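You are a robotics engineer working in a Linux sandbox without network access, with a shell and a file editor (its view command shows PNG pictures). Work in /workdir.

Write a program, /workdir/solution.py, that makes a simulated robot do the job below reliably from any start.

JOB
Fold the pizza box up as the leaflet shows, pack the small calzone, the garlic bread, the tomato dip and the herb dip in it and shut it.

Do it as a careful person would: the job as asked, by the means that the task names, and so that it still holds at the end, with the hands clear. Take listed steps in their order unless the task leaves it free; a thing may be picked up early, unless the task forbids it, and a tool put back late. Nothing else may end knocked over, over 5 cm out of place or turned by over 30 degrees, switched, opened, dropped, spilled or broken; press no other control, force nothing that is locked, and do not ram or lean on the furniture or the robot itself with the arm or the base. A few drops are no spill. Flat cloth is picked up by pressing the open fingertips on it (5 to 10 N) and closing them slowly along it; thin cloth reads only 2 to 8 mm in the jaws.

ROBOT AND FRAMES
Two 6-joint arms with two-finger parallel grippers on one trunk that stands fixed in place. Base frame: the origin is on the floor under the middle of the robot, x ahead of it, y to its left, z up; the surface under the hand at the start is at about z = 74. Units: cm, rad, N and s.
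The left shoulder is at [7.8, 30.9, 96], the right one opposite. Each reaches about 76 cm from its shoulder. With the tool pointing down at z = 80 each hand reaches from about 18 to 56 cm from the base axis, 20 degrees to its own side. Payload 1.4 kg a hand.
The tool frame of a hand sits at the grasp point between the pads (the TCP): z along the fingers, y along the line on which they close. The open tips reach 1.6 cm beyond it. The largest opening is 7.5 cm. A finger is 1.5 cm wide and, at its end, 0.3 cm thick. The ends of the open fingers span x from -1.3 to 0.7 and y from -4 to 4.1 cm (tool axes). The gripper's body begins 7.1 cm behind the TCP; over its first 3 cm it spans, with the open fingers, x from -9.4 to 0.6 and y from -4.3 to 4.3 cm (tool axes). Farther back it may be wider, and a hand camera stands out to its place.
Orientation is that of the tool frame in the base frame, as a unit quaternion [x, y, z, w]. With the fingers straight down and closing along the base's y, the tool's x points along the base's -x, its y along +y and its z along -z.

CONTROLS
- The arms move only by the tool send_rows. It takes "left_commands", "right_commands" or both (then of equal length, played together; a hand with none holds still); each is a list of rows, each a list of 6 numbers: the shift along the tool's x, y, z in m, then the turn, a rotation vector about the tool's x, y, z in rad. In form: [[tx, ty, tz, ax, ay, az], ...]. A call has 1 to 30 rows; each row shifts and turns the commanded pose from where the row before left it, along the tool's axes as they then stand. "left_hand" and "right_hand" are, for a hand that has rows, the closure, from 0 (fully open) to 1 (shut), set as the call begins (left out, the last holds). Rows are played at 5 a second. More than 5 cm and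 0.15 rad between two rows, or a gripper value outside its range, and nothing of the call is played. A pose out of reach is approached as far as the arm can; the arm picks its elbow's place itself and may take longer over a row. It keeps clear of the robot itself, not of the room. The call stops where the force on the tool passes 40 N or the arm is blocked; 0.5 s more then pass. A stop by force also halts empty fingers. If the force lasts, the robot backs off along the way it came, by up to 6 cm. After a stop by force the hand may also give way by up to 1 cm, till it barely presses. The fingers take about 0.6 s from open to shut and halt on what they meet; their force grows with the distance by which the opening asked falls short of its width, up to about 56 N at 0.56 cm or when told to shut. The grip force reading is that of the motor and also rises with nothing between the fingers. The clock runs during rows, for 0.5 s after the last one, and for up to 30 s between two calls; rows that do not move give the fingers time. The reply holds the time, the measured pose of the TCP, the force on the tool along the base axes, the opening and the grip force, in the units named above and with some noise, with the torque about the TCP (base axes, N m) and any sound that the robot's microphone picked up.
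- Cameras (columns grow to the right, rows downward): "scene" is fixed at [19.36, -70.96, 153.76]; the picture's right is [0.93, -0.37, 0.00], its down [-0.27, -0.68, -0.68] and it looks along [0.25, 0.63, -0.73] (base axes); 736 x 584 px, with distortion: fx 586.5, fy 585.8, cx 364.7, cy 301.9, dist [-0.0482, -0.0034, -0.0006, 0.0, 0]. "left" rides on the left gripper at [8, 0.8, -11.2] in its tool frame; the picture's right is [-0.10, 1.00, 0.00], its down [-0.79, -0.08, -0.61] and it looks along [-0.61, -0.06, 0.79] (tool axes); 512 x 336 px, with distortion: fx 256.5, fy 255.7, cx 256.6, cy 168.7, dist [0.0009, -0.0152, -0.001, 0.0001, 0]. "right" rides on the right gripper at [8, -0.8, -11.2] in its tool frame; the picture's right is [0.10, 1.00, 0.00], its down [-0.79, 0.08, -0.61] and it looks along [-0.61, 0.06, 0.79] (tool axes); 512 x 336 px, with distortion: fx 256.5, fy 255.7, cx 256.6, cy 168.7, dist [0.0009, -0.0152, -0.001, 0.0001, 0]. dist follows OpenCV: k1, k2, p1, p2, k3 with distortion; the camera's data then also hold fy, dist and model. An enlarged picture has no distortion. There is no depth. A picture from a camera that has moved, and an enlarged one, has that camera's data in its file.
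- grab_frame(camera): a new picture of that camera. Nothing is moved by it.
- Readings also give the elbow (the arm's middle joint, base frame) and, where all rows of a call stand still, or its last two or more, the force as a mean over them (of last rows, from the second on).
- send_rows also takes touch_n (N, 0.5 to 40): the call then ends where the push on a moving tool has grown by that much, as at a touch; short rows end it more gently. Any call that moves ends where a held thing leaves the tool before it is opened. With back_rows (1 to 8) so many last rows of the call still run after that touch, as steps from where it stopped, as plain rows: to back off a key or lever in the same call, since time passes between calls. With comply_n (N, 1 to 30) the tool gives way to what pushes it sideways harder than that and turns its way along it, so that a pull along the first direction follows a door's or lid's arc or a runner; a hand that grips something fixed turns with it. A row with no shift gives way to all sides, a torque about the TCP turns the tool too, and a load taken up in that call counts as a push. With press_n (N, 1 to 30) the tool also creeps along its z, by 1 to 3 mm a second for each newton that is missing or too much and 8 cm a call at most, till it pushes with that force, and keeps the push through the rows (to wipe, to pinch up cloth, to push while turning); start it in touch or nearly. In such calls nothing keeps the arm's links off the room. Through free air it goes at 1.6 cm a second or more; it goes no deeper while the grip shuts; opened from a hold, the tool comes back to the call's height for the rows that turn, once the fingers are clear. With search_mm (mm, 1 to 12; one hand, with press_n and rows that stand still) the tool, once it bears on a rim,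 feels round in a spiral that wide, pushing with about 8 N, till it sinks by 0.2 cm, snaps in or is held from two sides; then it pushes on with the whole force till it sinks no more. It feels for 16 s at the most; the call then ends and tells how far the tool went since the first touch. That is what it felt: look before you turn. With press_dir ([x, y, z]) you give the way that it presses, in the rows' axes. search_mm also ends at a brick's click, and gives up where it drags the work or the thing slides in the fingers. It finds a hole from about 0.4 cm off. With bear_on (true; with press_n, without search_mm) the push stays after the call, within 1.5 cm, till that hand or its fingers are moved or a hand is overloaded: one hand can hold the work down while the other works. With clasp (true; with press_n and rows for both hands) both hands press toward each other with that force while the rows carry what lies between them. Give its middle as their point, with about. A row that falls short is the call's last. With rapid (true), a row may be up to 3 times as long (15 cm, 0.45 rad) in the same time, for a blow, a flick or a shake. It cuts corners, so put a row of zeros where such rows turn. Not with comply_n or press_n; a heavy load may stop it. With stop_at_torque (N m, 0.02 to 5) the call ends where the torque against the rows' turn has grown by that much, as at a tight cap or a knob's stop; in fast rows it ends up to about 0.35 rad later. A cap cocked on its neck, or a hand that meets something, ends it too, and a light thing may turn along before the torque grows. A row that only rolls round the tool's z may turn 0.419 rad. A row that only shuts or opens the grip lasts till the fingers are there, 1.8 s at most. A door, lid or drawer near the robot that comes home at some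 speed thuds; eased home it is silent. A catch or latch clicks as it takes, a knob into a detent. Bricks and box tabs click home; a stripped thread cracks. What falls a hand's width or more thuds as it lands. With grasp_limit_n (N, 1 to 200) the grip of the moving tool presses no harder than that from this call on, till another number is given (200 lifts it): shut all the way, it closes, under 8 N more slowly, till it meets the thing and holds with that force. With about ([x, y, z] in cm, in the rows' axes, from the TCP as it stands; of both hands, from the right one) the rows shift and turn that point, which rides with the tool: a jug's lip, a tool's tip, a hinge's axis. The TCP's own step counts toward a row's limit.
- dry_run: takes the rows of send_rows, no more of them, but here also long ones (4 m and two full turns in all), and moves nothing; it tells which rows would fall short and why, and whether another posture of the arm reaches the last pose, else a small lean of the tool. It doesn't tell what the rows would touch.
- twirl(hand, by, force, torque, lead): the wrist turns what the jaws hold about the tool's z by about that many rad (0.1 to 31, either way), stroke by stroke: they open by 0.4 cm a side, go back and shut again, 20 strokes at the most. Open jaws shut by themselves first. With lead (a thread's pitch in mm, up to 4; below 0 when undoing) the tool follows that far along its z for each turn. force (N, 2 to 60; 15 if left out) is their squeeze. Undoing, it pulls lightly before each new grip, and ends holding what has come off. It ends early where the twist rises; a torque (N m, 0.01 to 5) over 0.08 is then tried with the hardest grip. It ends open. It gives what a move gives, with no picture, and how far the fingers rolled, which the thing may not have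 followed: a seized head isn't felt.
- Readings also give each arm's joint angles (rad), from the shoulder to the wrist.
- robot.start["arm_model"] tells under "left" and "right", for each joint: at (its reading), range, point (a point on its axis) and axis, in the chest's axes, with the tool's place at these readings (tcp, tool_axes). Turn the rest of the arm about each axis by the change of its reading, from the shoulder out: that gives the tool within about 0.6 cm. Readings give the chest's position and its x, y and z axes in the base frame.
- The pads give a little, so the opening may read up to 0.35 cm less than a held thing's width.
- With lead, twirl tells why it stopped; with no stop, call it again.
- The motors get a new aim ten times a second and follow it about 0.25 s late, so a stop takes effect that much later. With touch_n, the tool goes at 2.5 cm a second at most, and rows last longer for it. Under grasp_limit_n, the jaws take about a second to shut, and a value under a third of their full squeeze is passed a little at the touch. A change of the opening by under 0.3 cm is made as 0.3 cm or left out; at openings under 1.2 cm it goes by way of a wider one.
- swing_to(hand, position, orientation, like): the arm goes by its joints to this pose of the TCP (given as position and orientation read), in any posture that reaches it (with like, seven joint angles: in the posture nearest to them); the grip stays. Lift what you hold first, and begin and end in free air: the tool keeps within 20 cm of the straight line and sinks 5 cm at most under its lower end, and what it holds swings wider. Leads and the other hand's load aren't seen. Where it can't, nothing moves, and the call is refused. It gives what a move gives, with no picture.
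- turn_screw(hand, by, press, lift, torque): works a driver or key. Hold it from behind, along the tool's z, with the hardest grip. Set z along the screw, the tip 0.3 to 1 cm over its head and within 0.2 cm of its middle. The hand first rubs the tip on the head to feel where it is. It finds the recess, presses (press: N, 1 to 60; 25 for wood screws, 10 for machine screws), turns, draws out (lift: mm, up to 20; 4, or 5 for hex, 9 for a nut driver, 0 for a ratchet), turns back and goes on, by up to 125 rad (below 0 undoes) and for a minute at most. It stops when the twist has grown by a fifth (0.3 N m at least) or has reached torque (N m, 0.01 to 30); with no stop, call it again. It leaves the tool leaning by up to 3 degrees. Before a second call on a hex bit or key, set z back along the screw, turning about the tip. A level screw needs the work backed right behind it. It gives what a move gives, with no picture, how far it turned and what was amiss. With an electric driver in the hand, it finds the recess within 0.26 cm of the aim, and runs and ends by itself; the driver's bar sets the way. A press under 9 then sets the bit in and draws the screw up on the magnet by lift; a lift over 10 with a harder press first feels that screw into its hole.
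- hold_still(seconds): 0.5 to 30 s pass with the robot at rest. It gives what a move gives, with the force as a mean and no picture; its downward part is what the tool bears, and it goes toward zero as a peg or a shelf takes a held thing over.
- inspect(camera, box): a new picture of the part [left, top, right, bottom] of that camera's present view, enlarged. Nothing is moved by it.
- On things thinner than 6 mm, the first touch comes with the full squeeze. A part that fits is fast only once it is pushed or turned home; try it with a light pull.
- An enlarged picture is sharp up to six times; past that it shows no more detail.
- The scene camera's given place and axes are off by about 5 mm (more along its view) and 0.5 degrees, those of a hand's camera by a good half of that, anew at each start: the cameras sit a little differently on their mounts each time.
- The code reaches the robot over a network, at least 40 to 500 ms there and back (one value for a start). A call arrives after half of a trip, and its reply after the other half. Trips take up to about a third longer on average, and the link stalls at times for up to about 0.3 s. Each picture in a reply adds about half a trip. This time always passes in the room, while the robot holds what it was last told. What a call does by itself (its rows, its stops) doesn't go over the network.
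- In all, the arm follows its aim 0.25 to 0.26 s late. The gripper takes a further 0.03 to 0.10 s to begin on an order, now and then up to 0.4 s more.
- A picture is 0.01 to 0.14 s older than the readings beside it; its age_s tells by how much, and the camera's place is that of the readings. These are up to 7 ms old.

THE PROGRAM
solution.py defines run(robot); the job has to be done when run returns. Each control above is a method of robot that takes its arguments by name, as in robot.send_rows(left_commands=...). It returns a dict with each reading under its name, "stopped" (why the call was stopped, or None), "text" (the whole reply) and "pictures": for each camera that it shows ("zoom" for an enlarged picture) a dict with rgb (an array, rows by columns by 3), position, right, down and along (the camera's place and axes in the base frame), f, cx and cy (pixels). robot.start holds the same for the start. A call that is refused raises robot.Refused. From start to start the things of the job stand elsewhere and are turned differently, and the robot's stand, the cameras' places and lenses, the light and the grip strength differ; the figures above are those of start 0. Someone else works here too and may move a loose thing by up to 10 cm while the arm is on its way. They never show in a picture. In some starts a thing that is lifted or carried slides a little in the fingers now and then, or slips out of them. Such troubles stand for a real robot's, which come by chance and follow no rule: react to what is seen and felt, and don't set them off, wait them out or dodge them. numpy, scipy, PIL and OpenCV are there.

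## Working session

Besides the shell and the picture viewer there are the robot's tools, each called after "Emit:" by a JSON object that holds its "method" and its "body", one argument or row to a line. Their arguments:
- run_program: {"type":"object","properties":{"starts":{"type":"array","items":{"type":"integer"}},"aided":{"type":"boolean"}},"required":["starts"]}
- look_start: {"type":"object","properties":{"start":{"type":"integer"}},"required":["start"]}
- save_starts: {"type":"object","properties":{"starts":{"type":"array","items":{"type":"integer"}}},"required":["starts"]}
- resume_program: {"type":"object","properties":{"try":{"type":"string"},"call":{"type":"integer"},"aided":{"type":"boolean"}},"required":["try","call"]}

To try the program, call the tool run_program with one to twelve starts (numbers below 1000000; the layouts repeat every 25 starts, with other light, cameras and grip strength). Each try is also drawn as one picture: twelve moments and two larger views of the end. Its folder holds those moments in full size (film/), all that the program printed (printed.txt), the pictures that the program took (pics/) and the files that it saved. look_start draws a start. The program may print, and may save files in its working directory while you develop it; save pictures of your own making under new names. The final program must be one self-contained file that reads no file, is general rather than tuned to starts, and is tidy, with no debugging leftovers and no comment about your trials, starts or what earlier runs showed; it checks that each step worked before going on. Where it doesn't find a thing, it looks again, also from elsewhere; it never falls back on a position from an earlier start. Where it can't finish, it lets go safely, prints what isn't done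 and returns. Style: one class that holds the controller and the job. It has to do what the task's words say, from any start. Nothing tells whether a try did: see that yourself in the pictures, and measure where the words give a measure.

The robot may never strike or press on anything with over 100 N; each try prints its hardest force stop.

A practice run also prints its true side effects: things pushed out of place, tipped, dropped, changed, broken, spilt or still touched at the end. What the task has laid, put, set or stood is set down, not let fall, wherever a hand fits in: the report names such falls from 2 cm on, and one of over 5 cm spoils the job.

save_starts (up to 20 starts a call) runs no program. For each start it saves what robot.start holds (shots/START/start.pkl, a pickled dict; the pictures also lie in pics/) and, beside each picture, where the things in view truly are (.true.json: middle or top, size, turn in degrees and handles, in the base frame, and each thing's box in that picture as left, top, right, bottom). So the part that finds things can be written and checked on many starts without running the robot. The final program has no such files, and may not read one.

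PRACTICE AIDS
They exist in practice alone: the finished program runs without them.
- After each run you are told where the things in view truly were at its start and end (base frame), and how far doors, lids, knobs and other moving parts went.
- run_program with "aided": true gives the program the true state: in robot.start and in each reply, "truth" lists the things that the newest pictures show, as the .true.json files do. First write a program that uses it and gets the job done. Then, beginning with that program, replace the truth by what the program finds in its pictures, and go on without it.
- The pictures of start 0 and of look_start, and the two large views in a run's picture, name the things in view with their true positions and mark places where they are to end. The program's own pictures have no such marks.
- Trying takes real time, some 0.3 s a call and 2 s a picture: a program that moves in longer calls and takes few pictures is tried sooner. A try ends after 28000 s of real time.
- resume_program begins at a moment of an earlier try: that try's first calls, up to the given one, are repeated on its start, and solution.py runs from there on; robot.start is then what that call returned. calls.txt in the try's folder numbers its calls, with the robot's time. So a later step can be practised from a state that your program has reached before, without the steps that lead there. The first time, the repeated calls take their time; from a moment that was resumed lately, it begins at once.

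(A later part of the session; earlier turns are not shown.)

```bash
cd /workdir && cat src/a_geom.py
```

```text
"""Folds the pizza box, packs it and shuts it. Lengths in cm, angles in degrees, joints in rad."""
import contextlib
import functools
import itertools
import re
from types import SimpleNamespace

import cv2
import numpy as np
from scipy.optimize import least_squares
from scipy.sparse.csgraph import dijkstra
from scipy.spatial.distance import cdist
from scipy.spatial.transform import Rotation

HANDS = ('left', 'right')
OTHER = {'left': 'right', 'right': 'left'}
TABLE = 74.0
EX, EY, UP = np.eye(3)


# ---------------------------------------------------------------- poses (4 x 4 matrices)

def vec(*values):
    return np.array(values, float)


def unit(v):
    return v / np.linalg.norm(v, axis=-1, keepdims=True)


def cos(degrees):
    return np.cos(np.radians(degrees))


def sin(degrees):
    return np.sin(np.radians(degrees))


def shift(*offset):
    pose = np.eye(4)
    pose[:3, 3] = np.ravel(offset)
    return pose


def spin(rotvec, about=(0, 0, 0)):
    """The turn by one or many rotation vectors (rad) about a point."""
    pose = np.tile(np.eye(4), np.shape(rotvec)[:-1] + (1, 1))
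    pose[..., :3, :3] = Rotation.from_rotvec(rotvec).as_matrix()
    pose[..., :3, 3] = about - pose[..., :3, :3] @ about
    return pose


def turn(axis, degrees, about=(0, 0, 0)):
    return spin(np.radians(degrees) * axis, about)


def rotvec_of(pose):
    return Rotation.from_matrix(pose[..., :3, :3]).as_rotvec()


def apply(pose, points):
    return np.asarray(points) @ pose[:3, :3].T + pose[:3, 3]


def on_table(x, y, yaw=0.0):
    return shift(x, y, TABLE) @ turn(UP, yaw)


def table_grid(low, high, cell):
    return np.dstack(np.meshgrid(*map(np.arange, low, high, (cell, cell)), TABLE, indexing='ij'))


def yaw_of(pose):
    return np.degrees(np.arctan2(pose[1, 0], pose[0, 0]))


def apart(a, b):
    """How far two poses lie apart on the table."""
    return np.linalg.norm((a - b)[:2, 3])


def difference(a, b):
    """Shift and rotation vector, in the base axes, that lead from pose a to pose b."""
    return np.concatenate([b[..., :3, 3] - a[..., :3, 3], rotvec_of(b @ np.linalg.inv(a))], -1)


def nudge(pose, step):
    return shift(step[:3]) @ spin(step[3:], pose[:3, 3]) @ pose


# ---------------------------------------------------------------- the arms

JOINTS = [0, 1, 3, 4, 5, 6]  # the third of the seven readings is no joint
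STIFFNESS = vec(80, 80, 80, 10, 10, 10) * 100  # N cm per rad
FRICTION = vec(5.8, 7.8, 10, 17.5, 15.5, 12.2) / 1000  # how far a moving joint trails its aim
LOAD_FRICTION = vec(0, 2.2, 1.5, 3, 3, 0) / 1000  # and how much more for each N m that it bears
DRAG = vec(0, 0, 0, .4, .4, .4)  # by how many rows a joint lags behind the first three
# The usual shift and tilt of each joint and of the camera's mount, and the sag of joints 2 to 5.
FLAWS = np.r_[np.repeat([.6, .008] + [.15, .006] * 5 + [.3, .006], 3), .003, .003, .015, .015]
PLAY = np.diag(np.repeat([.05, .0025], 3) ** 2)  # the variance that such flaws do not explain
EYE = vec(8, 0, -11.2)  # a hand's camera in the tool frame
SIGHT = unit(vec(-.38, 0, .92))  # its line of sight to where the fingers are not in the way
TIP = 1.6  # the fingertips lie this far beyond the TCP
RAIL = vec(-8.3, 0, -8.2)  # the bar on which the fingers slide
OPEN = 7.5
# The hand as balls in the tool frame: x, z, radius for a finger; x, y, z, radius for the rest.
FINGER_BALLS = vec(
    (0, 1.3, .3), (0, .5, .35), (-1.2, .5, .35), (0, -.5, .4), (-1.2, -.5, .4), (-2.4, -.5, .4),
    (-.1, -1.8, .65), (-1.8, -1.8, .65), (-3.5, -1.8, .65),
    (-.3, -3.2, .95), (-2.2, -3.2, .95), (-4, -3.2, .95), (-5.7, -3.5, .95),
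    (-.5, -5, 1.4), (-2.5, -5, 1.4), (-4.5, -5, 1.4), (-6.7, -4.7, 1.4), (-8.8, -4.8, 1.4))
PALM_BALLS = vec(
    *[(x, y, -7.5, 1.7) for x in (-8, -5.6, -3.2, -.8) for y in (-3, 0, 3)],
    *[(-4.4, 0, z, 3.1) for z in (-10.5, -13.5, -16.5)], (-8.3, 0, -10.5, 2),
    (1, 0, -11.7, 1), (3.3, 0, -11.7, 1), (5.6, 0, -11.7, 1), (8.6, 0, -11.7, 2.4))


def arm_from(model, chest):
    """The geometry of an arm from its entry in arm_model."""
    arm = SimpleNamespace(at=np.array(model['at'])[JOINTS], tool=shift(model['tcp'] + chest))
    arm.low, arm.high = np.array(model['range'])[JOINTS].T
    point = arm.point = np.array(model['point'])[JOINTS] + chest
    axis = arm.axis = unit(np.array(model['axis'])[JOINTS])
    arm.tool[:3, :3] = Rotation.from_matrix(np.transpose(model['tool_axes'])).as_matrix()
    wrist = point[4] + axis[4] * ((point[5] - point[4]) @ axis[4])
    arm.wrist = apply(np.linalg.inv(arm.tool), wrist)
    set_flaws(arm, np.zeros(len(FLAWS)))
    fore = apply(spin(axis[2] * .24), unit(point[3] - point[2]))
    out = unit(point[4] - wrist)
    rods = [(1, point[1], point[2], 4.3, 7),
            (1, point[2] - 1.5 * axis[2], point[2] + 1.5 * axis[2], 5, 2),
            (2, point[3] - 21 * fore, point[3] - 18 * fore, 5, 2),
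            (2, point[3] - 15 * fore, point[3], 3.8, 6),
            (2, point[3] - 1.5 * axis[2], point[3] + 1.5 * axis[2], 3.9, 2),
            (3, wrist + 4.5 * out, wrist + 7.5 * out, 3.8, 2),
            (3, (point[3] + point[4]) / 2, point[4], 3.8, 1)]
    arm.ball_link = [link for link, _, _, _, count in rods for _ in range(count)]
    arm.balls = vec(*[(*p, r) for _, a, b, r, count in rods for p in np.linspace(a, b, count)])
    arm.load, arm.contact = np.zeros((0, 4)), TIP * UP
    return arm


def set_flaws(arm, shares):
    """Sets how the real arm differs from its model, in shares of the usual flaws."""
    joints, mount, arm.sag = np.split(shares * FLAWS, (36, 42))
    arm.mount = nudge(shift(EYE), mount) @ shift(-EYE)
    arm.flaws = [shift(offset) @ spin(tilt + 4 * axis * (axis @ tilt), point)
                 for (offset, tilt), axis, point in zip(joints.reshape(6, 2, 3), arm.axis, arm.point)]


def links(arm, q, flawed=False):
    """For each row of joint angles, how the six links have moved from the model's posture."""
    q = np.atleast_2d(q)
    pose, poses = np.eye(4), []
    for i in range(6):
        if flawed:
            pose = pose @ arm.flaws[i]
        pose = pose @ spin(np.outer(q[:, i] - arm.at[i], arm.axis[i]), arm.point[i])
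        poses.append(pose)
    return np.stack(poses, 1)


def joint_lines(arm, q):
    """Points and axes of the joints, and the pose of the tool."""
    moved = links(arm, q)
    points = np.einsum('nkij,kj->nki', moved[..., :3, :3], arm.point) + moved[..., :3, 3]
    return points, np.einsum('nkij,kj->nki', moved[..., :3, :3], arm.axis), moved[:, 5] @ arm.tool


def jacobian(arm, q, at=(0, 0, 0)):
    points, axes, tool = joint_lines(arm, q)
    place = tool[:, :3, :3] @ at + tool[:, :3, 3]
    return np.concatenate([np.cross(axes, place[:, None] - points), axes], -1).swapaxes(1, 2)


def weight_torques(arm, q):
    """The torque of the arm's own weight on joints 2 to 5 (N m)."""
    points, axes, tool = joint_lines(arm, q)
    hand = (2 * points[:, 5:] + tool[:, None, :3, 3]) / 3
    middles = np.concatenate([(points[:, 1:5] + points[:, 2:6]) / 2, hand], 1)
    masses = np.triu(np.ones((4, 5))) * vec(1.3, 1, .45, .4, .7)
    levers = masses @ middles - masses.sum(1)[:, None] * points[:, 1:5]
    return .098 * np.sum(np.cross(levers, -UP) * axes[:, 1:5], -1)


def friction(arm, q):
    return FRICTION + LOAD_FRICTION * np.pad(abs(weight_torques(arm, q)), ((0, 0), (1, 1)))


def strain(arm, q, forces):
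    """How far the joints' aims have to lie beyond them for a force at the hand's contact."""
    return np.sum(jacobian(arm, q, arm.contact)[:, :3] * np.asarray(forces)[..., None], 1) / STIFFNESS


def read_pose(arm, q):
    """The tool's pose as the robot reckons it."""
    return links(arm, q)[:, 5] @ arm.tool


def true_pose(arm, q):
    """The tool's pose with the flaws that the cameras have shown."""
    q = np.array(q, ndmin=2)
    q[:, 1:5] += weight_torques(arm, q) * arm.sag
    return links(arm, q, flawed=True)[:, 5] @ arm.tool


def solve(arm, poses):
    """Joint angles of the flawless arm for tool poses, and the reach that is left over."""
    poses = np.concatenate([[arm.tool], np.reshape(poses, (-1, 4, 4))])
    x, y, z = poses[:, :3, 0], poses[:, :3, 1], poses[:, :3, 2]
    wrist = poses[:, :3, :3] @ arm.wrist + poses[:, :3, 3] - arm.point[0]
    outward = unit(wrist * (1, 1, 0))
    across = np.cross(UP, outward)
    fifth = unit(np.cross(z, across))

    def flat(v, ahead=outward):
        return np.sum(v * ahead, -1) + 1j * v[..., 2]

    shoulder, elbow, fourth = flat(arm.point[1:4] - arm.point[0], outward[0])
    pitch = flat(fifth) / flat(fifth)[0]
    span = flat(wrist) + (fourth - flat(wrist)[0]) * pitch - shoulder
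    upper, fore, length = abs(elbow - shoulder), abs(fourth - elbow), abs(span)
    rise = np.angle(span) + np.arccos(
        np.clip((upper ** 2 + length ** 2 - fore ** 2) / (2 * upper * length), -1, 1))
    slope = np.angle(span - upper * np.exp(1j * rise))
    q = np.stack([
        np.arctan2(outward[:, 1], outward[:, 0]) * arm.axis[0, 2],
        -rise, rise - slope, slope - np.angle(pitch),
        np.arcsin(np.sum(z * across, 1)) * np.sign(arm.axis[4] @ fifth[0]),
        np.arctan2(np.sum(fifth * y, 1), -np.sum(fifth * x, 1)) * np.sign(arm.axis[5] @ z[0])], 1)
    return q[1:] - q[0] + arm.at, (upper + fore - length)[1:]


def solve_true(arm, poses):
    """Joint readings at which the real arm has its tool at these poses."""
    poses = np.reshape(poses, (-1, 4, 4))
    q = solve(arm, poses)[0]
    weight = vec(1, 1, 1, 15, 15, 15)[:, None]
    for _ in range(6):
        miss = difference(true_pose(arm, q), poses)[..., None] * weight
        slope = (jacobian(arm, q) * weight).swapaxes(1, 2)
        step = np.linalg.solve(slope @ slope.swapaxes(1, 2) + .5 * np.eye(6), slope @ miss)
        q = np.clip(q + step[..., 0].clip(-.2, .2), arm.low + .01, arm.high - .01)
    if abs(miss).max() > 1:
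        raise RuntimeError('a pose is out of reach')
    return q


def balls(arm, q, width):
    """The arm as balls: their middles for each posture, their radii and the room each likes."""
    x, z, radius = FINGER_BALLS.T
    fingers = [np.c_[x, side * (width / 2 + .8 * radius), z, radius] for side in (1, -1)]
    hand = np.vstack([PALM_BALLS, *fingers, arm.load])
    middles = np.vstack([arm.balls[:, :3], apply(arm.tool, hand[:, :3])])
    moved = links(arm, q)[:, arm.ball_link + [5] * len(hand)]
    behind = np.r_[np.full(len(arm.balls), 99), TIP - hand[:, 2]]
    behind[len(behind) - len(arm.load):] = 99
    return SimpleNamespace(
        middle=np.einsum('nkij,kj->nki', moved[..., :3, :3], middles) + moved[..., :3, 3],
        radius=np.r_[arm.balls[:, 3], hand[:, 3]], room=(behind / 4).clip(.5, 3), at_tip=behind < TIP)


def claimed(arm, pose, force, width):
    """The room that a pushing arm takes up: the robot also keeps the commanded poses apart."""
    q = solve(arm, pose)[0]
    return balls(arm, np.vstack([q, q + strain(arm, q, force)]), width)


def block(pose, low, high):
    """An obstacle: a cuboid between two corners, given in the frame of a pose."""
    return np.linalg.inv(pose @ shift(np.add(low, high) / 2)), np.subtract(high, low) / 2


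def block_distance(solid, points):
    beyond = np.abs(apply(solid[0], points)) - solid[1]
    return np.sqrt(np.square(np.maximum(beyond, 0)).sum(-1))


def finger_pose(point, tilt=0.0, lean=0.0, roll=0.0, width=0.0):
    """A tool pointing down with the tip of its -y finger at a point, closing along y.

    tilt swings the fingertips toward +y, lean toward -x, and roll turns the hand round them.
    """
    axes = np.eye(4)
    axes[:3, :3] = Rotation.from_euler('XYZ', (tilt, lean + 180, -roll), degrees=True).as_matrix()
    return shift(point + width / 2 * vec(0, cos(tilt), sin(tilt)) - TIP * axes[:3, 2]) @ axes


UPRIGHT_FINGERS = [finger_pose(1.9 * UP, *angles) for angles in itertools.product(
    range(-30, 31, 15), range(-30, 31, 15), range(0, 360, 30))]


# ---------------------------------------------------------------- the box

CARD = .27


def box_panels():
    """The flat blank: origin in the middle of the base, y toward the lid, z up."""
    panels = {}

    def add(name, parent, pivot, outward, corners):
        corners = np.c_[corners, np.full(len(corners), CARD / 2)]
        pivot, outward = vec(*pivot, CARD / 2), vec(*outward, 0)
        hinge = shift(pivot)
        hinge[:3, :2] = np.transpose([np.cross(UP, outward), -outward])
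        panels[name] = SimpleNamespace(parent=parent, hinge=hinge, corners=corners,
                                       length=((corners - pivot) @ outward).max())

    def both(*half):
        return list(half) + [(-x, y) for x, y in reversed(half)]

    add('base', None, (0, 0), (0, -1), both((9.65, -10.18), (9.65, 10.17)))
    add('front', 'base', (0, -10.18), (0, -1), both((9.8, -15.05), (9.8, -10.18)))
    add('top', 'front', (0, -15.05), (0, -1), both((9.36, -15.75), (9.4, -15.05)))
    add('inner', 'top', (0, -15.75), (0, -1), both(
        (3.55, -20.4), (3.75, -20.7), (6.85, -20.7), (7.08, -20.4), (9.05, -20.4), (9.36, -15.75)))
    add('back', 'base', (0, 10.17), (0, 1), both((9.68, 10.17), (9.68, 15.04)))
    add('lid', 'back', (0, 15.04), (0, 1), both((9.27, 15.04), (9.27, 34.36)))
    add('flap', 'lid', (0, 34.36), (0, 1), both((8.72, 34.36), (7.55, 38.57)))
    for name, s in (('left', -1), ('right', 1)):
        side, flip = name + ' side', vec(s, 1)
        add(side, 'base', (9.65 * s, 0), (s, 0),
            flip * [(9.65, -9.82), (14.52, -9.82), (14.52, 9.82), (9.65, 9.82)])
        add(name + ' front ear', side, (12.17 * s, -9.82), (0, -1), flip * [
            (9.98, -15.77), (13.25, -15.77), (14.35, -13.75), (14.35, -9.82), (9.98, -9.82)])
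        add(name + ' back ear', side, (12.17 * s, 9.82), (0, 1), flip * [
            (9.98, 9.82), (14.35, 9.82), (14.35, 13.5), (13.28, 15.53), (9.98, 15.53)])
        add(name + ' wing', 'lid', (9.2 * s, 26.3), (s, 0), flip * [
            (9.2, 15.75), (10.1, 16.05), (10.95, 16.7), (11.7, 17.6), (12.4, 18.7), (13.3, 20.35),
            (13.3, 32.25), (9.2, 33.75)])
    return panels


PANELS = box_panels()


def panel_poses(box, folds):
    """For each panel, the pose that takes the flat blank's coordinates to where it stands."""
    poses = {None: box}
    for name, panel in PANELS.items():
        crease = turn(panel.hinge[:3, 0], -folds.get(name, 0), panel.hinge[:3, 3])
        poses[name] = poses[panel.parent] @ crease
    return poses


def polar(along, angle, radius):
    """A point of a panel folded by an angle, in the frame of its hinge (y points inward)."""
    return vec(along, -radius * cos(angle), radius * sin(angle))


FRONT = ('front', 'top', 'inner', 'left front ear', 'right front ear')
SIDES = ('left side', 'right side')
BACK_EARS = ('left back ear', 'right back ear')
LID = ('back', 'lid', 'flap', 'left wing', 'right wing')
# Rolling the inner wall in: y and z of the inner fingertip, tilt, opening, and force in y and z.
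# HOOK creases the wall's top, TUCK takes the inner wall down, RETUCK one that has sprung open.
HOOK = ((-10, 10, 25, 5.5, 0, 0), (-9.3, 4.3, 25, 5.5, 0, 0), (-5.9, 5.7, 25, 5.5, 0, 0),
        (-3, 7.8, 22, 5.5, 1.5, .5), (0, 8.5, 20, 5.5, 2, 0), (2, 8.3, 20, 5.5, 2.5, -.5),
        (3.3, 7.1, 20, 5.5, 2, -2), (3.7, 5.2, 20, 5.5, 1.5, -3), (3.7, 4.2, 14, 4.2, 2, -3),
        (3.2, 3.1, 7, 3.4, 2, -3), (2.3, 2.2, 0, 2.4, 2, -2), (1.2, 1.8, 0, 1.3, 2, 0))
TUCK = ((-4.5, 12, 20, 5.5, 0, 0), (-4, 8.2, 20, 5.5, 0, 0), (-2.7, 8.2, 20, 5.5, 1, 0),
        (.8, 8.2, 20, 5.5, 2, -.5), (3.3, 6.8, 15, 5.5, 3, -1.5), (4, 5.1, 10, 5.5, 1.6, -4),
        (3.8, 2.9, 5, 5.5, .7, -6), (3.7, 2.4, 3, 4.2, .7, -5), (3.1, 1.6, 0, 3.3, .7, -4),
        (2.2, 1, 0, 2.3, 1, -2), (.4, 1, 0, 0, 0, 0))
RETUCK = ((-3.6, 11.6, 56, 7.5, 0, 0), (-.3, 8.8, 56, 7.5, 0, 0), (2.1, 8.5, 56, 7.5, 2, -2),
          (3.9, 9, 56, 7.5, 3, -2.5), (3.9, 7.7, 49, 6.5, 3, -2), (3.8, 6.5, 42, 5.6, 3, -2),
          (3.6, 4.9, 28, 4.5, 2.5, -2), (3.2, 3.6, 15, 3.7, 2, -2), (2.5, 2.6, 6, 2.8, 1.5, -2),
          (1.6, 2, 0, 1.8, 1, -2), (.4, 1.6, 0, 0, 0, 0))
# Swinging the lid over: the angles of back wall and lid, how far from the flap's crease the
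# fingertips push, their tilt, and force in y and z.
SWING = ((24, 30, 4.5, 60, -1, 0), (28, 36, 10, 60, -1, 0), (32, 36, 17.6, 60, -1.5, 0),
         (55, 35, 17.1, 55, -3, 1.5), (77, 35, 16.2, 50, -4.5, 1.5), (88, 37, 15, 50, -4, -.5))
# The open hand astride the crease between the two: y and z of the fingertip at the back wall,
# its tilt, and force in y and z.
ASTRIDE = {'wide': (12.6, 6, 36, -3.5, -1), 'over': (11.9, 2.8, 56, -3, -2),
           'eased': (10.45, 2.7, 52, -2.5, -3), 'holding': (10.45, 2.7, 45, -1.5, -4),
           'home': (10.6, 2.6, 29, -1, -8)}
STRADDLE = 6.9
# Leading the flap in: the angles of lid and flap, and the push along the lid.
CRADLE = ((67, 80, 3), (67, 98, 4.5), (67, 114, 5.5), (67, 114, 5.5), (76, 114, 4.5), (84, 110, 3.5))


def flap_crease(back, lid):
    return panel_poses(np.eye(4), {'back': back, 'lid': lid})['lid'] @ PANELS['flap'].hinge


# ---------------------------------------------------------------- what goes into it

def oval(length, width, start=0, end=360):
    angles = np.linspace(start, end, 25)
    return np.c_[length / 2 * cos(angles), width / 2 * sin(angles), 0 * angles]


def dip(place, likeness):
    return SimpleNamespace(
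        size=vec(4.8, 4.8, 2.9), outline=np.vstack([oval(4.7, 4.7), oval(3.9, 3.9)]), seen_at=2.9,
        round=True, yaws=[0], tilts=[0], squeeze=5.5, place=place, likeness=likeness)


# An item is known by an outline, at a height, with a likeness in log(red/green) and log(green/blue).
ITEMS = {
    'calzone': SimpleNamespace(
        size=vec(10.4, 5.4, 3), outline=oval(8.8, 8.8, 0, 180) - 2.3 * EY, seen_at=1.3,
        round=False, yaws=range(0, 360, 4), tilts=[-9], squeeze=3.5, place=(-3.5, 3),
        likeness=lambda red, yellow: ramp(red, .26, .36) * ramp(yellow, .2, .3)),
    'garlic bread': SimpleNamespace(
        size=vec(10.4, 4.5, 2.4), outline=oval(10.6, 4.6), seen_at=1.5,
        round=False, yaws=range(0, 180, 4), tilts=(0, -10, 10), squeeze=3.5, place=(3.9, 3),
        likeness=lambda red, yellow: ramp(yellow - red, .14, .22) * ramp(red, 0, .06)),
    'tomato dip': dip((-5, -4.7), lambda red, yellow: ramp(red - yellow, .1, .4)),
    'herb dip': dip((5, -4.7), lambda red, yellow: ramp(-red, 0, .2))}
BOARD = SimpleNamespace(
    size=vec(27, 11.5, 1), outline=vec((-1, -1, 0), (1, -1, 0), (1, 1, 0), (-1, 1, 0)) * (13.5, 5.75, 0),
    seen_at=1, yaws=range(0, 180, 3), likeness=lambda red, yellow: ramp(red + yellow, .2, .42))
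```

```bash
cd /workdir && cat src/b_vision.py
```

```text
# ---------------------------------------------------------------- pictures

GREY = np.float32([0, .08, .04])  # the table's tones, to which each camera's colours are set
CELL = .5
GRID = table_grid((10, -75), (90, 75), CELL)
LEAFLET_LEAN = turn(EY, 30)
LEAFLET = vec((0, -21, 0), (0, 21, 0), (0, 21, 29.7), (0, -21, 29.7))


def camera_of(picture):
    pose = shift(picture['position'])
    axes = np.transpose([picture['right'], picture['down'], picture['along']])
    pose[:3, :3] = Rotation.from_matrix(axes).as_matrix()
    return SimpleNamespace(
        pose=pose, focus=vec(picture['f'], picture.get('fy', picture['f'])),
        middle=vec(picture['cx'], picture['cy']), dist=picture.get('dist', np.zeros(5)),
        size=picture['rgb'].shape[:2])


def tones_of(picture):
    """Logarithms of brightness, of red over blue and of red over green."""
    red, green, blue = cv2.split(np.log(cv2.GaussianBlur(np.float32(picture['rgb']), (0, 0), .8) + 12))
    return cv2.merge([green, red - blue, red - green])


def project(view, points):
    local = (points - view.pose[:3, 3]) @ view.pose[:3, :3]
    flat = np.where(local[..., 2:] > 1, local[..., :2] / local[..., 2:].clip(1), 9).clip(-9, 9)
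    square = np.square(flat).sum(-1, keepdims=True).clip(max=2)
    k1, k2, p1, p2, k3 = view.dist
    stretch = np.polyval([k3, k2, k1, 1], square) + 2 * flat @ [[p2], [p1]]
    return (flat * stretch + square * (p2, p1)) * view.focus + view.middle


def sample(image, pixels):
    return cv2.remap(image, np.float32(pixels), None, cv2.INTER_LINEAR)


def ramp(values, low, high):
    return np.interp(values, (low, high), (0, 1))


def open_parts(view, bodies):
    """A mask of the picture that is 1 where no arm is in the way."""
    pixels = np.dstack(np.meshgrid(*[np.arange(2, size, 4) for size in view.size[::-1]]))
    rays = unit(np.insert((pixels - view.middle) / view.focus, 2, 1, -1)) @ view.pose[:3, :3].T
    spots = np.vstack([body.middle[0] for body in bodies]) - view.pose[:3, 3]
    sines = (1.1 * np.hstack([body.radius for body in bodies]) + .3) / np.linalg.norm(spots, axis=1)
    spots, sines = spots[sines < .7], sines[sines < .7]
    clear = (np.float32(rays) @ np.float32(unit(spots).T / np.sqrt(1 - sines ** 2))).max(-1) < 1
    return cv2.resize(np.uint8(clear), view.size[::-1], interpolation=cv2.INTER_NEAREST)


def strewn(corners, spacing):
    """Points along the sides of a polygon, and the direction of the side at each."""
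    points, ways = [], []
    for a, b in zip(corners, np.roll(corners, -1, 0)):
        count = int(np.linalg.norm(b - a) / spacing)
        points += [a + (b - a) * (k + .5) / count for k in range(count)]
        ways += [unit(b - a)] * count
    return np.array(points), np.array(ways)


def blank_edges():
    """Points on all cuts and creases: their panel, the one beyond, and the way into the panel."""
    names, rows = list(PANELS), []
    for name, panel in PANELS.items():
        for point, along in zip(*strewn(panel.corners, .65)):
            joined = [other for other, p in PANELS.items() if p.parent and name in (other, p.parent)
                      and abs((point - p.hinge[:3, 3]) @ p.hinge[:3, 1]) < .1]
            inward = np.cross(UP, along)
            inward *= np.sign(inward @ (panel.corners.mean(0) - point))
            if joined in ([], [name]):
                rows.append((point, along, inward, names.index(name),
                             names.index(panel.parent if joined else name)))
    return [np.array(column) for column in zip(*rows)]


def rides_on(name, crease):
    return name is not None and (name == crease or rides_on(PANELS[name].parent, crease))


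BLANK_EDGES = blank_edges()
CREASES = list(PANELS)[1:]
RIDES = np.array([[rides_on(name, crease) for crease in CREASES] for name in PANELS])


def card_depths(poses, eye, points):
    """How far from the eye the rays to the points meet each panel."""
    rays, depths = unit(points - eye), []
    for pose, panel in zip(poses, PANELS.values()):
        start, ways = apply(np.linalg.inv(pose), eye), rays @ pose[:3, :3]
        depth = (CARD / 2 - start[2]) / (ways[:, 2] + 1e-9)
        hull = cv2.convexHull(np.float32(panel.corners[:, :2]))[:, 0]
        outward = (np.roll(hull, -1, 0) - hull) @ [[0, -1], [1, 0]]
        inside = ((start + ways * depth[:, None])[:, :2] @ outward.T < (hull * outward).sum(1)).all(1)
        depths.append(np.where(inside & (depth > 0), depth, np.inf))
    return np.array(depths)


def box_edges(state, eye, unsure=()):
    """The edges that a box (x, y, yaw and the creases' angles) shows to an eye.

    across points away from the card and square to the line of sight; slopes tell how far
    an edge moves that way with each part of the state; bare edges have no card behind them.
    """
    named = panel_poses(on_table(*state[:3]), dict(zip(CREASES, state[3:])))
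    poses = np.array([named[name] for name in PANELS])
    *flat, panel, beyond = BLANK_EDGES
    points, along, inward = np.einsum('nij,knj->kni', poses[panel, :3, :3], flat)
    points = points + poses[panel, :3, 3]
    onward = -np.einsum('nij,nj->ni', poses[beyond, :3, :3], flat[2])

    def dot(a, b):
        return np.sum(a * b, 1, keepdims=True)

    across = unit(np.cross(along, eye - points))
    across *= np.where(dot(across, inward) > 0, -1, 1)
    face, other = [poses[k, :3, 2] * np.sign(dot(poses[k, :3, 2], eye - points)) for k in (panel, beyond)]
    creased = (panel != beyond)[:, None]
    spread = creased & (dot(across, onward) > 0)
    points = points + CARD / 2 * across * np.select(
        [spread, creased], [dot(face + other, across) / (1 + dot(face, other)).clip(1), 1],
        abs(dot(face, across)))
    depths, each = card_depths(poses, eye, points), np.arange(len(points))
    depths[panel, each] = depths[beyond, each] = np.inf
    shown = depths.min(0) > np.linalg.norm(points - eye, axis=1) - .3
    shown &= ~(spread & (dot(face, other) > cos(25)))[:, 0]
    shown &= ~RIDES[panel][:, np.isin(CREASES, unsure)].any(1)
    hinges = np.array([poses[0]] + [named[name] @ PANELS[name].hinge for name in CREASES])
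    axes = np.radians(np.vstack([UP, -hinges[1:, :3, 0]]))
    turns = np.cross(points, across) @ axes.T + across @ np.cross(hinges[:, :3, 3], axes).T
    turns[:, 1:] *= RIDES[panel]
    bare = np.isinf(card_depths(poses, eye, points + .5 * across).min(0))
    return part_of(SimpleNamespace(points=points, along=along, across=across, panel=panel, bare=bare,
                                   slopes=np.c_[across[:, :2], turns]), shown)


def outline_edges(corners, state, eye):
    """The same for a rigid outline that stands on the table at x, y and yaw."""
    corners = apply(on_table(*state), corners)
    points, along = strewn(corners, .8)
    across = unit(np.cross(along, eye - points))
    turns = np.radians(np.cross(points - state, across)[:, 2])
    return SimpleNamespace(points=points, along=along, across=across, slopes=np.c_[across[:, :2], turns],
                           panel=np.full(len(points), -1), bare=np.zeros(len(points), bool))


def part_of(edges, keep):
    return SimpleNamespace(**{key: value[keep] for key, value in vars(edges).items()})


def in_sight(view, edges):
    """The edges that lie in the open parts of a picture, with their slopes in pixels."""
    edges.pixels = project(view, edges.points)
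    edges = part_of(edges, sample(view.open, [[(0, 0), *edges.pixels]])[0, 1:] > 0)
    rays = edges.points - view.pose[:3, 3]
    edges.lengthwise = (project(view, edges.points + .01 * edges.along) - edges.pixels) * 100
    edges.normal = unit(edges.lengthwise @ [[0, 1], [-1, 0]])
    scale = 100 * np.sum((project(view, edges.points + .01 * edges.across) - edges.pixels)
                         * edges.normal, 1, keepdims=True)
    edges.normal *= np.sign(scale)
    edges.slopes = abs(scale) * edges.slopes
    edges.camera_slopes = -abs(scale) * np.c_[edges.across, np.cross(rays, edges.across)]
    edges.weight = np.minimum(np.linalg.norm(edges.lengthwise, axis=1) / 7, 1)
    return edges


def steps_near(view, edges, reach):
    """For each edge point, the likeliest steps of tone across it: where, and how telling."""
    offsets = np.arange(-reach - 3, reach + 4)
    line = edges.pixels[:, None] + offsets[:, None] * edges.normal[:, None]
    tones = np.array([sample(view.tones, line + k * unit(edges.lengthwise)[:, None]) for k in (-2.5, 0, 2.5)])
    falls = (tones[:, :, 1:-3, :2] - tones[:, :, 3:-1, :2]) * (1, 1.5)
    strength = np.linalg.norm(falls.mean(0), axis=-1)
    before, here, after = strength[:, :-2], strength[:, 1:-1], strength[:, 2:]
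    straight = here ** 2 / (np.square(falls).sum(-1).mean(0)[:, 1:-1] + 1e-9)
    telling = (here > before) * (here >= after) * straight ** 4 * here ** 2 / (here ** 2 + .07 ** 2)
    clear, brown = sample(view.open, line), tones.mean(0)[..., 1]
    inner, outer = brown[:, 1:-5], brown[:, 6:]

    fitting = np.where(edges.bare[:, None], .4 + .6 * ramp(inner - outer, .04, .2), .7 * ramp(outer, .2, .35))
    telling *= clear[:, :-6] * clear[:, 6:] * np.where(edges.panel[:, None] < 0, 1, fitting * ramp(inner, .2, .35))
    places = offsets[3:-3] + (after - before) / (4 * here - 2 * before - 2 * after).clip(1e-6)
    best = np.argsort(-telling, 1)[:, :5]
    return np.take_along_axis(places.clip(-99, 99), best, 1), np.take_along_axis(telling, best, 1)


def align(views, shape, guess, spread, tries=1):
    """Fits the edges of a shape to pictures; each camera may give as far as its doubt allows."""
    count, random = len(guess), np.random.default_rng(0)
    spread = np.concatenate([spread] + [view.doubt for view in views])
    best = np.zeros(len(spread))
    for blurs, starts in (((9, 6, 4, 2.5, 1.6), tries), ((3, 2, 1.4), 1), ((1.4, 1.2), 1)):
        parts = []
        for k, view in enumerate(views):
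            own = slice(count + 6 * k, count + 6 * k + 6)
            view = SimpleNamespace(**{**vars(view), 'pose': nudge(view.pose, (best * spread)[own])})
            edges = in_sight(view, shape(guess + (best * spread)[:count], view.pose[:3, 3]))
            if len(edges.points):
                slopes = np.zeros((len(edges.points), len(spread)))
                slopes[:, :count], slopes[:, own] = edges.slopes, edges.camera_slopes
                slopes *= spread
                reach = 2 * blurs[0] + (starts > 1) * min(2 * np.linalg.norm(slopes, axis=1).max(), 50)
                parts.append((slopes, *steps_near(view, edges, int(reach)), edges.weight, edges.bare))
        if not parts:
            return SimpleNamespace(state=guess, cameras=np.zeros((len(views), 6)), score=-np.inf, match=0)
        slopes, places, telling, weight, bare = map(np.concatenate, zip(*parts))
        moves = random.normal(size=(starts, len(spread))) * (np.arange(starts) > 0)[:, None]
        for blur in blurs:
            misses = places - (moves @ slopes.T)[..., None]
            merits = telling * np.exp(-.5 * np.square(misses / blur))
            miss, merit = np.take_along_axis(misses, merits.argmax(2)[..., None], 2), merits.max(2)
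            pulls = slopes.T * (merit * weight)[:, None] / (2 * blur ** 2)
            firmness = pulls @ slopes + np.eye(len(spread))
            moves += np.linalg.solve(firmness, pulls @ miss - (best + moves)[..., None])[..., 0]
        scores = (merit - np.where(bare, .35, .15)) @ weight - np.square(best + moves).sum(1) / 2
        best, merit, firmness = best + moves[scores.argmax()], merit[scores.argmax()], firmness[scores.argmax()]
    return SimpleNamespace(
        state=guess + (best * spread)[:count], cameras=(best * spread)[count:].reshape(-1, 6),
        score=scores.max(), variance=np.linalg.inv(firmness) * np.outer(spread, spread),
        match=weight @ merit / max(weight @ np.where(bare, 1, .5), 40))


def from_above(view, points=GRID):
    """The tones that a picture shows at a grid of points; NaN where it does not show them."""
    pixels = project(view, points)
    return np.where(sample(view.open, pixels)[..., None], sample(view.tones, pixels), np.nan)


def merged(maps):
    return np.nansum(maps, 0) / np.isfinite(maps).sum(0).clip(1)


def best_places(evidence, grid, polygons, yaws, rim):
    """For each yaw, where on the grid a shape holds most evidence and a rim around it least."""
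    cell = grid[1, 0, 0] - grid[0, 0, 0]
    half = int((max(np.linalg.norm(polygon, axis=1).max() for polygon in polygons) + rim) / cell) + 1
    places = []
    for yaw in yaws:
        mask = np.zeros((2 * half + 1,) * 2, np.float32)
        for polygon in polygons:
            corners = apply(turn(UP, yaw), polygon)[:, 1::-1] / cell + half
            cv2.fillPoly(mask, [np.int32(16 * corners)], 1, shift=4)
        around = cv2.dilate(mask, np.ones((3, 3)), iterations=round(rim / cell)) - mask
        scores = cv2.filter2D(np.float32(evidence), -1, mask / mask.sum() - around / around.sum())
        x, y, _ = grid[np.unravel_index(scores.argmax(), scores.shape)]
        places.append((scores.max(), x, y, yaw))
    return sorted(places, reverse=True)


def brownness(tones):
    return ramp(tones[..., 1], .2, .42)


def find_blank(views):
    evidence = merged([brownness(from_above(view)) - .5 for view in views])
    places = best_places(evidence, GRID, [panel.corners for panel in PANELS.values()], range(-180, 180, 5), 2)
    flat = np.zeros(len(CREASES))
    fits = [align(views, box_edges, np.r_[place[1:], flat], np.r_[2, 2, 4, flat + .01], 60)
            for place in places[:6]]
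    return max(fits, key=lambda fit: fit.score)


def find_item(views, item, grid):
    """How well the item is seen, and its x, y and yaw, if it lies on the grid's plane."""
    maps = []
    for view in views:
        tones = from_above(view, grid + item.seen_at * UP)
        maps.append(item.likeness(tones[..., 2], tones[..., 1] - tones[..., 2]))
    return best_places(merged(maps), grid, [item.outline], item.yaws, 1)[0]


def find_leaflet(views):
    def shape(state, eye):
        return outline_edges(apply(LEAFLET_LEAN, LEAFLET), state, eye)

    fits = [align(views, shape, vec(*guess), vec(4, 5, 7), 25)
            for guess in itertools.product((55, 62, 69, 76), (-18, -9, 0, 9, 18), (-7, 7))]
    return max(fits, key=lambda fit: fit.score)


def find_table(views):
    """In which cells of the grid the grey table top is bare, and the x at which it begins."""
    maps = []
    for tones in map(from_above, views):
        grey = (abs(tones[..., 1] - GREY[1]) < .12) & (tones[..., 0] > merged(tones[..., 0].ravel()) - .35)
        maps.append(np.where(np.isnan(tones[..., 0]), np.nan, grey))
    profile = merged(np.hstack(maps).T)[GRID[:, 0, 0] < 42]
    rises = np.convolve(profile, np.repeat([1, -1], 4), 'valid')
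    return merged(maps) > .3, GRID[rises.argmax() + 4, 0, 0]


def track_box(views, state, unsure, searches):
    """Finds the box, which may have been moved, and the angles of the creases that are unsure."""
    open_ = np.r_[[False] * 3, np.isin(CREASES, unsure)]
    spread, fits = np.r_[2, 2, 5, np.where(state[3:], 3, .7)], []
    for k, move in enumerate(np.random.default_rng(searches).normal(0, (5, 5, 10), (searches, 3))):
        guess = np.r_[state[:3] + move * (k > 0), state[3:]]
        fits.append(align(views, functools.partial(box_edges, unsure=unsure), guess, spread, 40))
        if fits[-1].match > .62:
            break
    fit = max(fits, key=lambda fit: fit.score)
    spread = np.where(open_, 9, np.r_[.3, .3, 1, spread[3:]])
    for name in unsure * min(len(unsure), 2):
        chosen = np.arange(len(state)) == 3 + CREASES.index(name)
        state = np.where(open_, fit.state, np.r_[fit.state[:3], state[3:]])
        fits = [align(views, box_edges, np.where(chosen, angle, state), spread, 8)
                for angle in (*state[chosen], *range(-5, 120, 20))]
        fit = max(fits, key=lambda fit: fit.score)
    return fit
```

```bash
cd /workdir && cat src/c_motion.py
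```

```text
# ---------------------------------------------------------------- the controller and the job

ROBOT_BODY = [block(np.eye(4), (-10, -46, 83), (18.2, 46, 89.5)),
              block(np.eye(4), (-8, -8, 0), (8, 8, 84)),
              block(np.eye(4), (-8, -4, 88), (3, 4, 160))]
TABLE_TOP = block(np.eye(4), (-200, -200, 0), (200, 200, TABLE))
TOO_TIGHT = .75  # 0 is ample room or play, 1 is a touch or a joint at its end


def option(poses, width=0.0, cost=0.0, **notes):
    """One way for a hand to do a step."""
    return SimpleNamespace(poses=np.array(poses), width=width, cost=cost, **notes)


def tightness_cost(tightness):
    return 6 * np.maximum(tightness, 0) ** 2 + 30 * (tightness > TOO_TIGHT)


def crowding(a, b):
    """How tight it gets between two arms, over all their postures."""
    gaps = cdist(a.middle.reshape(-1, 3), b.middle.reshape(-1, 3))
    gaps = gaps.reshape(len(a.middle), -1, len(b.middle), len(b.radius)).min((0, 2))
    return 1 - (gaps - a.radius[:, None] - b.radius).min() / 4


def feasible(*plans):
    try:
        return all(plan() for plan in plans)
    except RuntimeError:
        return False


class Job:
    def __init__(self, robot):
        self.robot = robot
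        self.reading = robot.start
        self.cameras = {name: camera_of(picture) for name, picture in robot.start['pictures'].items()}
        self.arms = {}
        chest = np.array(robot.start['chest position'])
        for hand in HANDS:
            arm = self.arms[hand] = arm_from(robot.start['arm_model'][hand], chest)
            arm.goal = self.joints(hand)
            arm.command, arm.checks = read_pose(arm, arm.goal)[0], 12
            arm.camera = np.linalg.inv(arm.command) @ self.cameras[hand].pose
            arm.lead, arm.trim, arm.force, arm.width = np.zeros(6), np.zeros(6), np.zeros(3), OPEN
        self.casts = dict.fromkeys(self.cameras, 0)
        self.scene_flaw = np.eye(4)
        self.box = None
        self.folds = dict.fromkeys(CREASES, 0.0)
        self.things, self.places = {}, {}
        self.bare_table, self.table_edge = None, None
        self.front_hand, self.rear_hand, self.near, self.far = None, None, None, None
        self.holder, self.held_at = None, None
        self.clicks, self.pulls, self.board_drawn = 0, 0, 0
        self.random, self.variety = np.random.default_rng(0), 0

    # ------------------------------------------------------------ moving

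    def joints(self, hand):
        return np.array(self.reading[hand + '_joint angles'])[JOINTS]

    def pose(self, hand):
        return true_pose(self.arms[hand], self.joints(hand))[0]

    def tip(self, hand):
        return apply(self.pose(hand), TIP * UP)

    def goal(self, hand):
        return true_pose(self.arms[hand], self.arms[hand].goal)[0]

    def call(self, control, **arguments):
        reply = getattr(self.robot, control)(**arguments)
        if 'left_position' in reply:
            self.reading = reply
        self.clicks += str(reply.get('heard')).count('click')
        return reply

    def send(self, aims, **settings):
        """Sends the arms through these joint aims, with the fingers at their set widths."""
        count = np.arange(max(map(len, aims.values())))
        aims = {hand: rows.take(count, 0, mode='clip') for hand, rows in aims.items()}
        poses = {hand: np.concatenate([[arm.command], read_pose(
            arm, np.clip(aims[hand], arm.low + .003, arm.high - .003))])
            for hand, arm in self.arms.items() if hand in aims}
        steps = {hand: np.linalg.inv(p[:-1]) @ p[1:] for hand, p in poses.items()}
        parts = np.max([np.maximum(np.linalg.norm(s[:, :3, 3], axis=1) / 4.9,
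                                   np.linalg.norm(rotvec_of(s), axis=1) / .148)
                        for s in steps.values()], 0).astype(int) + 1
        rows = {hand: [np.r_[apply(spin(-w * k / n), step[:3, 3]) / 100, w] / n
                       for step, w, n in zip(s, rotvec_of(s), parts) for k in range(n)]
                for hand, s in steps.items()}
        for first in range(0, parts.sum(), 30):
            batch = {hand + '_commands': np.array(r[first:first + 30]).tolist()
                     for hand, r in rows.items()}
            if 'fall short' in self.call('dry_run', **batch)['text']:
                self.break_off(aims, 'a move is out of reach')
            grips = {hand + '_hand': 1 - self.arms[hand].width / OPEN for hand in aims}
            reply = self.call('send_rows', **batch, **grips, **settings)
            for hand, arm in self.arms.items():
                for row in rows.get(hand, [])[first:first + 30]:
                    arm.command = arm.command @ shift(100 * row[:3]) @ spin(row[3:])
            self.heed_stop(reply)
            slip = re.search(r'row (\d+).*left the tool', reply['stopped'] or '')
            if slip:
                played = np.searchsorted(parts.cumsum(), first + int(slip[1]))
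                return self.send({hand: aims[hand][played:] if hand in aims else self.staying(hand)
                                  for hand in HANDS}, **settings)
            if reply['stopped']:
                self.break_off(HANDS, 'a move was stopped')

    def wait(self, seconds):
        if self.heed_stop(self.call('hold_still', seconds=seconds)):
            self.break_off(HANDS, 'a hand was overloaded')

    def heed_stop(self, reply):
        """A stop makes the measured pose the commanded one."""
        for hand, arm in self.arms.items():
            if reply['stopped'] or hand + ' hand out of reach' in reply['text']:
                arm.command, arm.checks = read_pose(arm, self.joints(hand))[0], .3
        return reply['stopped']

    def break_off(self, hands, why):
        """After a move that was not played out, goes on from where the arms are."""
        for hand in hands:
            self.slacken(hand)
        raise RuntimeError(why)

    def slacken(self, hand):
        arm = self.arms[hand]
        arm.goal, arm.contact = self.joints(hand), TIP * UP
        arm.lead, arm.force = np.zeros(6), np.zeros(3)

    def aims(self, hand, goals, forces):
        """Joint aims that lead the goals by the joints' friction and by the force to be given."""
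        arm = self.arms[hand]
        if abs(goals[-1] - arm.goal).max() > .01:
            goals, forces = [*goals, goals[-1], goals[-1]], [*forces, forces[-1], forces[-1]]
        aims = []
        for goal, trailing in zip(goals, friction(arm, goals)):
            step, arm.goal = goal - arm.goal, goal
            arm.lead = np.clip(arm.lead + step / .002, -1, 1)
            arm.trim = arm.trim * np.exp(-abs(step) / .05) * (arm.trim * arm.lead > 0)
            aims.append(goal + arm.lead * trailing + arm.trim + DRAG * step)
        arm.force = forces[-1]
        return aims + strain(arm, goals, forces)

    def check_command(self, hand):
        """A stop shifts the commanded pose unreported; in free air the joints show where it lies."""
        arm, q = self.arms[hand], self.joints(hand)
        arm.checks = min(arm.checks + 1, 12)
        shown = read_pose(arm, q + .9 * arm.lead * friction(arm, q))[0]
        arm.command = nudge(arm.command, difference(arm.command, shown) / arm.checks)

    def staying(self, hand, rows=1):
        arm = self.arms[hand]
        return self.aims(hand, [arm.goal] * rows, [arm.force] * rows)

    def course(self, hand, poses, force=None, width=None, pace=1.5):
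        """Aims for straight lines through poses, pushing with one force or with one at each."""
        arm = self.arms[hand]
        poses = np.concatenate([[self.goal(hand)], np.reshape(poses, (-1, 4, 4))])
        forces = np.tile(arm.force, (len(poses), 1))
        if force is not None:
            forces[1:] = force
        if width is not None:
            arm.width = width
        way, pushes = [], []
        for k, step in enumerate(difference(poses[:-1], poses[1:])):
            change = forces[k + 1] - forces[k]
            size = max(np.linalg.norm(step * (1, 1, 1, 14, 14, 14)) / pace, abs(change).max() / 6)
            for share in np.linspace(0, 1, int(size) + 2)[1:]:
                way.append(nudge(poses[k], step * share))
                pushes.append(forces[k] + change * share)
        return self.aims(hand, solve_true(arm, way), pushes)

    def follow(self, hand, poses, force=None, width=None, pace=1.5):
        self.send({hand: self.course(hand, poses, force, width, pace)})

    def together(self, ways):
        """Moves both hands in step, each through its own row of poses."""
        self.send({hand: self.aims(hand, solve_true(self.arms[hand], poses), np.zeros((len(poses), 3)))
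                   for hand, poses in ways.items()})

    def push(self, hand, force):
        self.follow(hand, self.goal(hand), force)

    def grip(self, hand, width, rows=2, **settings):
        """Sets the opening and returns what it comes to."""
        self.arms[hand].width = width
        self.send({hand: self.staying(hand, rows)}, **settings)
        return self.reading[hand + '_grip_width']

    def pinch(self, hand, squeeze=200, rows=3):
        """Shuts the hand with at most that force, and returns the width of what it holds."""
        return self.grip(hand, 0, rows, grasp_limit_n=squeeze)

    def release(self, hand, width=OPEN):
        """Lets the arm go slack where it is, so that it does not jump, and opens the hand."""
        self.slacken(hand)
        self.grip(hand, self.arms[hand].width, rows=1)
        self.grip(hand, width, grasp_limit_n=200)

    def back_off(self, hand, distance):
        self.follow(hand, self.goal(hand) @ shift(0, 0, -distance), 0)

    def settle(self, hand, within=.15):
        """Works the joints that friction holds off their goals closer to them."""
        arm = self.arms[hand]
        levers = jacobian(arm, arm.goal)[0, :3]
        for _ in range(4):
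            miss = arm.goal - self.joints(hand)
            if not within < np.linalg.norm(levers @ miss) < 2.5:
                break
            matters = abs(miss) * np.linalg.norm(levers, axis=0).clip(10) > within / 2
            led = np.sign(miss) * arm.lead > .8
            arm.trim = arm.trim + matters * led * .9 * miss.clip(-.025, .025)
            arm.lead = np.where(matters & ~led, .85 * np.sign(miss), arm.lead)
            self.grip(hand, arm.width, rows=1)

    # ------------------------------------------------------------ planning

    def solids(self, without=(), box=None, **folds):
        """All that the arms have to keep clear of."""
        named = dict(self.things)
        if self.box is not None:
            poses = panel_poses(self.box if box is None else box, {**self.folds, **folds})
            for name, panel in PANELS.items():
                named[name] = block(poses[name], panel.corners.min(0) - CARD / 2 * UP,
                                    panel.corners.max(0) + CARD / 2 * UP)
        return [TABLE_TOP] + [solid for name, solid in named.items() if name not in without]

    def gaps(self, hand, q, width, solids):
        """The arm's balls in some postures, their gaps to the solids, and the joints' play."""
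        arm = self.arms[hand]
        body = balls(arm, q, width)
        gap = np.min([block_distance(solid, body.middle) for solid in solids], 0)
        for solid in ROBOT_BODY:
            gap[:, 5:] = np.minimum(gap[:, 5:], block_distance(solid, body.middle[:, 5:]))
        wrist = len(arm.balls)
        to_upper_arm = np.linalg.norm(body.middle[:, wrist:, None] - body.middle[:, None, :6:2], axis=3).min(2)
        gap[:, wrist:] = np.minimum(gap[:, wrist:], to_upper_arm - 6)
        return body, gap - body.radius, np.minimum(q - arm.low, arm.high - q).min(1)

    def rate(self, hand, options, solids, frame=np.eye(4)):
        """The options, given in a frame, that the hand can carry out: the cheapest first."""
        arm = self.arms[hand]

        def reach(poses, margin):
            q, spare = solve(arm, poses)
            q, spare = q.reshape(len(poses), -1, 6), spare.reshape(len(poses), -1).min(1)
            return q, spare, (spare > 8 * margin) & ((q > arm.low + margin) & (q < arm.high - margin)).all((1, 2))

        if not options:
            return []
        poses = frame @ np.array([way.poses for way in options])
        q, _, fits = reach(poses, 0)
        if not fits.any():
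            return []
        options, poses, q = list(itertools.compress(options, fits)), poses[fits], q[fits].reshape(-1, 6)
        body, gaps, play = self.gaps(hand, q, options[0].width, solids)
        tight = np.maximum((1 - gaps / body.room)[:, ~body.at_tip].max(1), 1 - play / .4)
        q, spare, fits = reach(poses @ np.linalg.inv(true_pose(arm, q)).reshape(poses.shape) @ poses, .06)
        tight = np.maximum(tight.reshape(len(poses), -1).max(1), .8 - spare / 5)
        rated = []
        for k, middle in enumerate(np.split(body.middle, len(poses))):
            if fits[k] and tight[k] <= TOO_TIGHT:
                way = SimpleNamespace(**vars(options[k]), hand=hand, q=q[k])
                way.poses = poses[k]
                way.cost += tightness_cost(tight[k]) + self.variety * self.random.random()
                way.body = SimpleNamespace(middle=middle, radius=body.radius)
                rated.append(way)
        return sorted(rated, key=lambda way: way.cost)

    @staticmethod
    def best_beside(ways, body):
        """The best of the rated ways, and its cost, with the other arm where body says."""
        cost, best = np.inf, None
        for way in ways:
            if way.cost >= cost:
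                break
            total = way.cost + tightness_cost(crowding(way.body, body))
            if total < cost:
                cost, best = total, way
        return cost, best

    def best(self, hand, options, without=(), alone=False, frame=None):
        """The best of the options, given in the frame of the box, beside the other arm or alone."""
        ways = self.rate(hand, options, self.solids(without), self.box if frame is None else frame)
        cost, way = self.best_beside(ways, self.claim(OTHER[hand], alone))
        if cost > 25:
            raise RuntimeError('the %s hand cannot get at its work' % hand)
        way.cost = cost
        return way

    @staticmethod
    def best_chain(stages, body):
        """One rated pose from each stage, beside the other arm's body: the cost and the poses."""
        if not all(stages):
            return np.inf, None
        costs, chains, last = np.zeros(1), [[]], None
        for ways in stages:
            q = np.array([way.q[0] for way in ways])
            moves = np.zeros((1, len(q))) if last is None else cdist(last, q, 'sqeuclidean')
            own = [way.cost + tightness_cost(crowding(way.body, body)) for way in ways]
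            total = costs[:, None] + 2 * moves + 4 * moves ** 2 + own
            chains = [chains[k] + [way.poses[0]] for k, way in zip(total.argmin(0), ways)]
            costs, last = total.min(0), q
        return costs.min() / len(stages), np.array(chains[costs.argmin()])

    def body(self, hand):
        arm = self.arms[hand]
        return balls(arm, solve(arm, self.pose(hand))[0], self.reading[hand + '_grip_width'])

    def claim(self, hand, resting=False):
        arm = self.arms[hand]
        return claimed(arm, self.rest_pose(hand) if resting else self.goal(hand), arm.force, arm.width)

    def travel(self, hand, pose, width=None, without=()):
        """Takes the hand to a pose on a way that keeps clear of everything."""
        arm = self.arms[hand]
        widest = max(arm.width, width or 0)
        solids, other = self.solids(without), self.claim(OTHER[hand])

        def tightness(q):
            body, gaps, play = self.gaps(hand, q, widest, solids)
            between = [cdist(body.middle.reshape(-1, 3), middle) - other.radius for middle in other.middle]
            gaps = np.minimum(gaps, np.min(between, (0, 2)).reshape(gaps.shape) - body.radius)
            return 1 - np.minimum(gaps.min(1) / 4, play / .3)

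        def line(a, b, step):
            return np.linspace(a, b, int(abs(b - a).max() / step) + 2)[1:]

        if arm.force.any():
            self.push(hand, 0)
        ends = np.array([self.goal(hand), pose])
        aside = vec(3, arm.point[0, 1] / 3, 1)
        lifted = [shift(offset) @ ends for offset in (0 * UP, 4 * UP, 9 * UP, 15 * UP, aside)]
        nodes = solve(arm, np.concatenate(lifted + [[self.rest_pose(hand)]]))[0]
        nodes[2:] = nodes[2:].clip(arm.low + .25, arm.high - .25)
        at_ends = tightness(nodes[:2])
        for spread, allowed in ((.2, .3), (.35, .55), (.5, .8)):
            seeds = nodes[self.random.integers(0, 11, (2, 60))]
            share = self.random.random((60, 1))
            extra = seeds[0] * share + seeds[1] * (1 - share) + self.random.normal(0, spread, (60, 6))
            nodes = np.vstack([nodes, extra[tightness(extra) < allowed]])
            weighted = nodes * (2, 2, 1.5, 1, 1, .5)
            lengths = cdist(weighted, weighted) + .05
            for _ in range(150):
                distance, before = dijkstra(lengths, indices=1, return_predecessors=True)
                if np.isinf(distance[0]):
                    break
                k, goals = 0, []
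                while k != 1:
                    q = line(nodes[k], nodes[before[k]], .015)
                    near_end = (at_ends + .05 - cdist(q, nodes[:2])).max(1)
                    if np.any(tightness(q) > np.maximum(allowed, near_end)):
                        lengths[k, before[k]] = lengths[before[k], k] = np.inf
                        break
                    goals.extend(line(nodes[k], nodes[before[k]], .11))
                    k = before[k]
                else:
                    arm.width = arm.width if width is None else width
                    goals = solve_true(arm, read_pose(arm, goals))
                    self.send({hand: self.aims(hand, goals, np.zeros((len(goals), 3)))})
                    return self.check_command(hand)
        raise RuntimeError('the %s hand finds no way' % hand)

    def rest_pose(self, hand):
        y = self.arms[hand].point[0, 1]
        return shift(29, 1.25 * y, TABLE + 19) @ turn(UP, -35 * np.sign(y)) @ finger_pose(0, lean=-10)

    def rest(self, hand):
        if np.linalg.norm(difference(self.goal(hand), self.rest_pose(hand))) > 1:
            self.travel(hand, self.rest_pose(hand))
```

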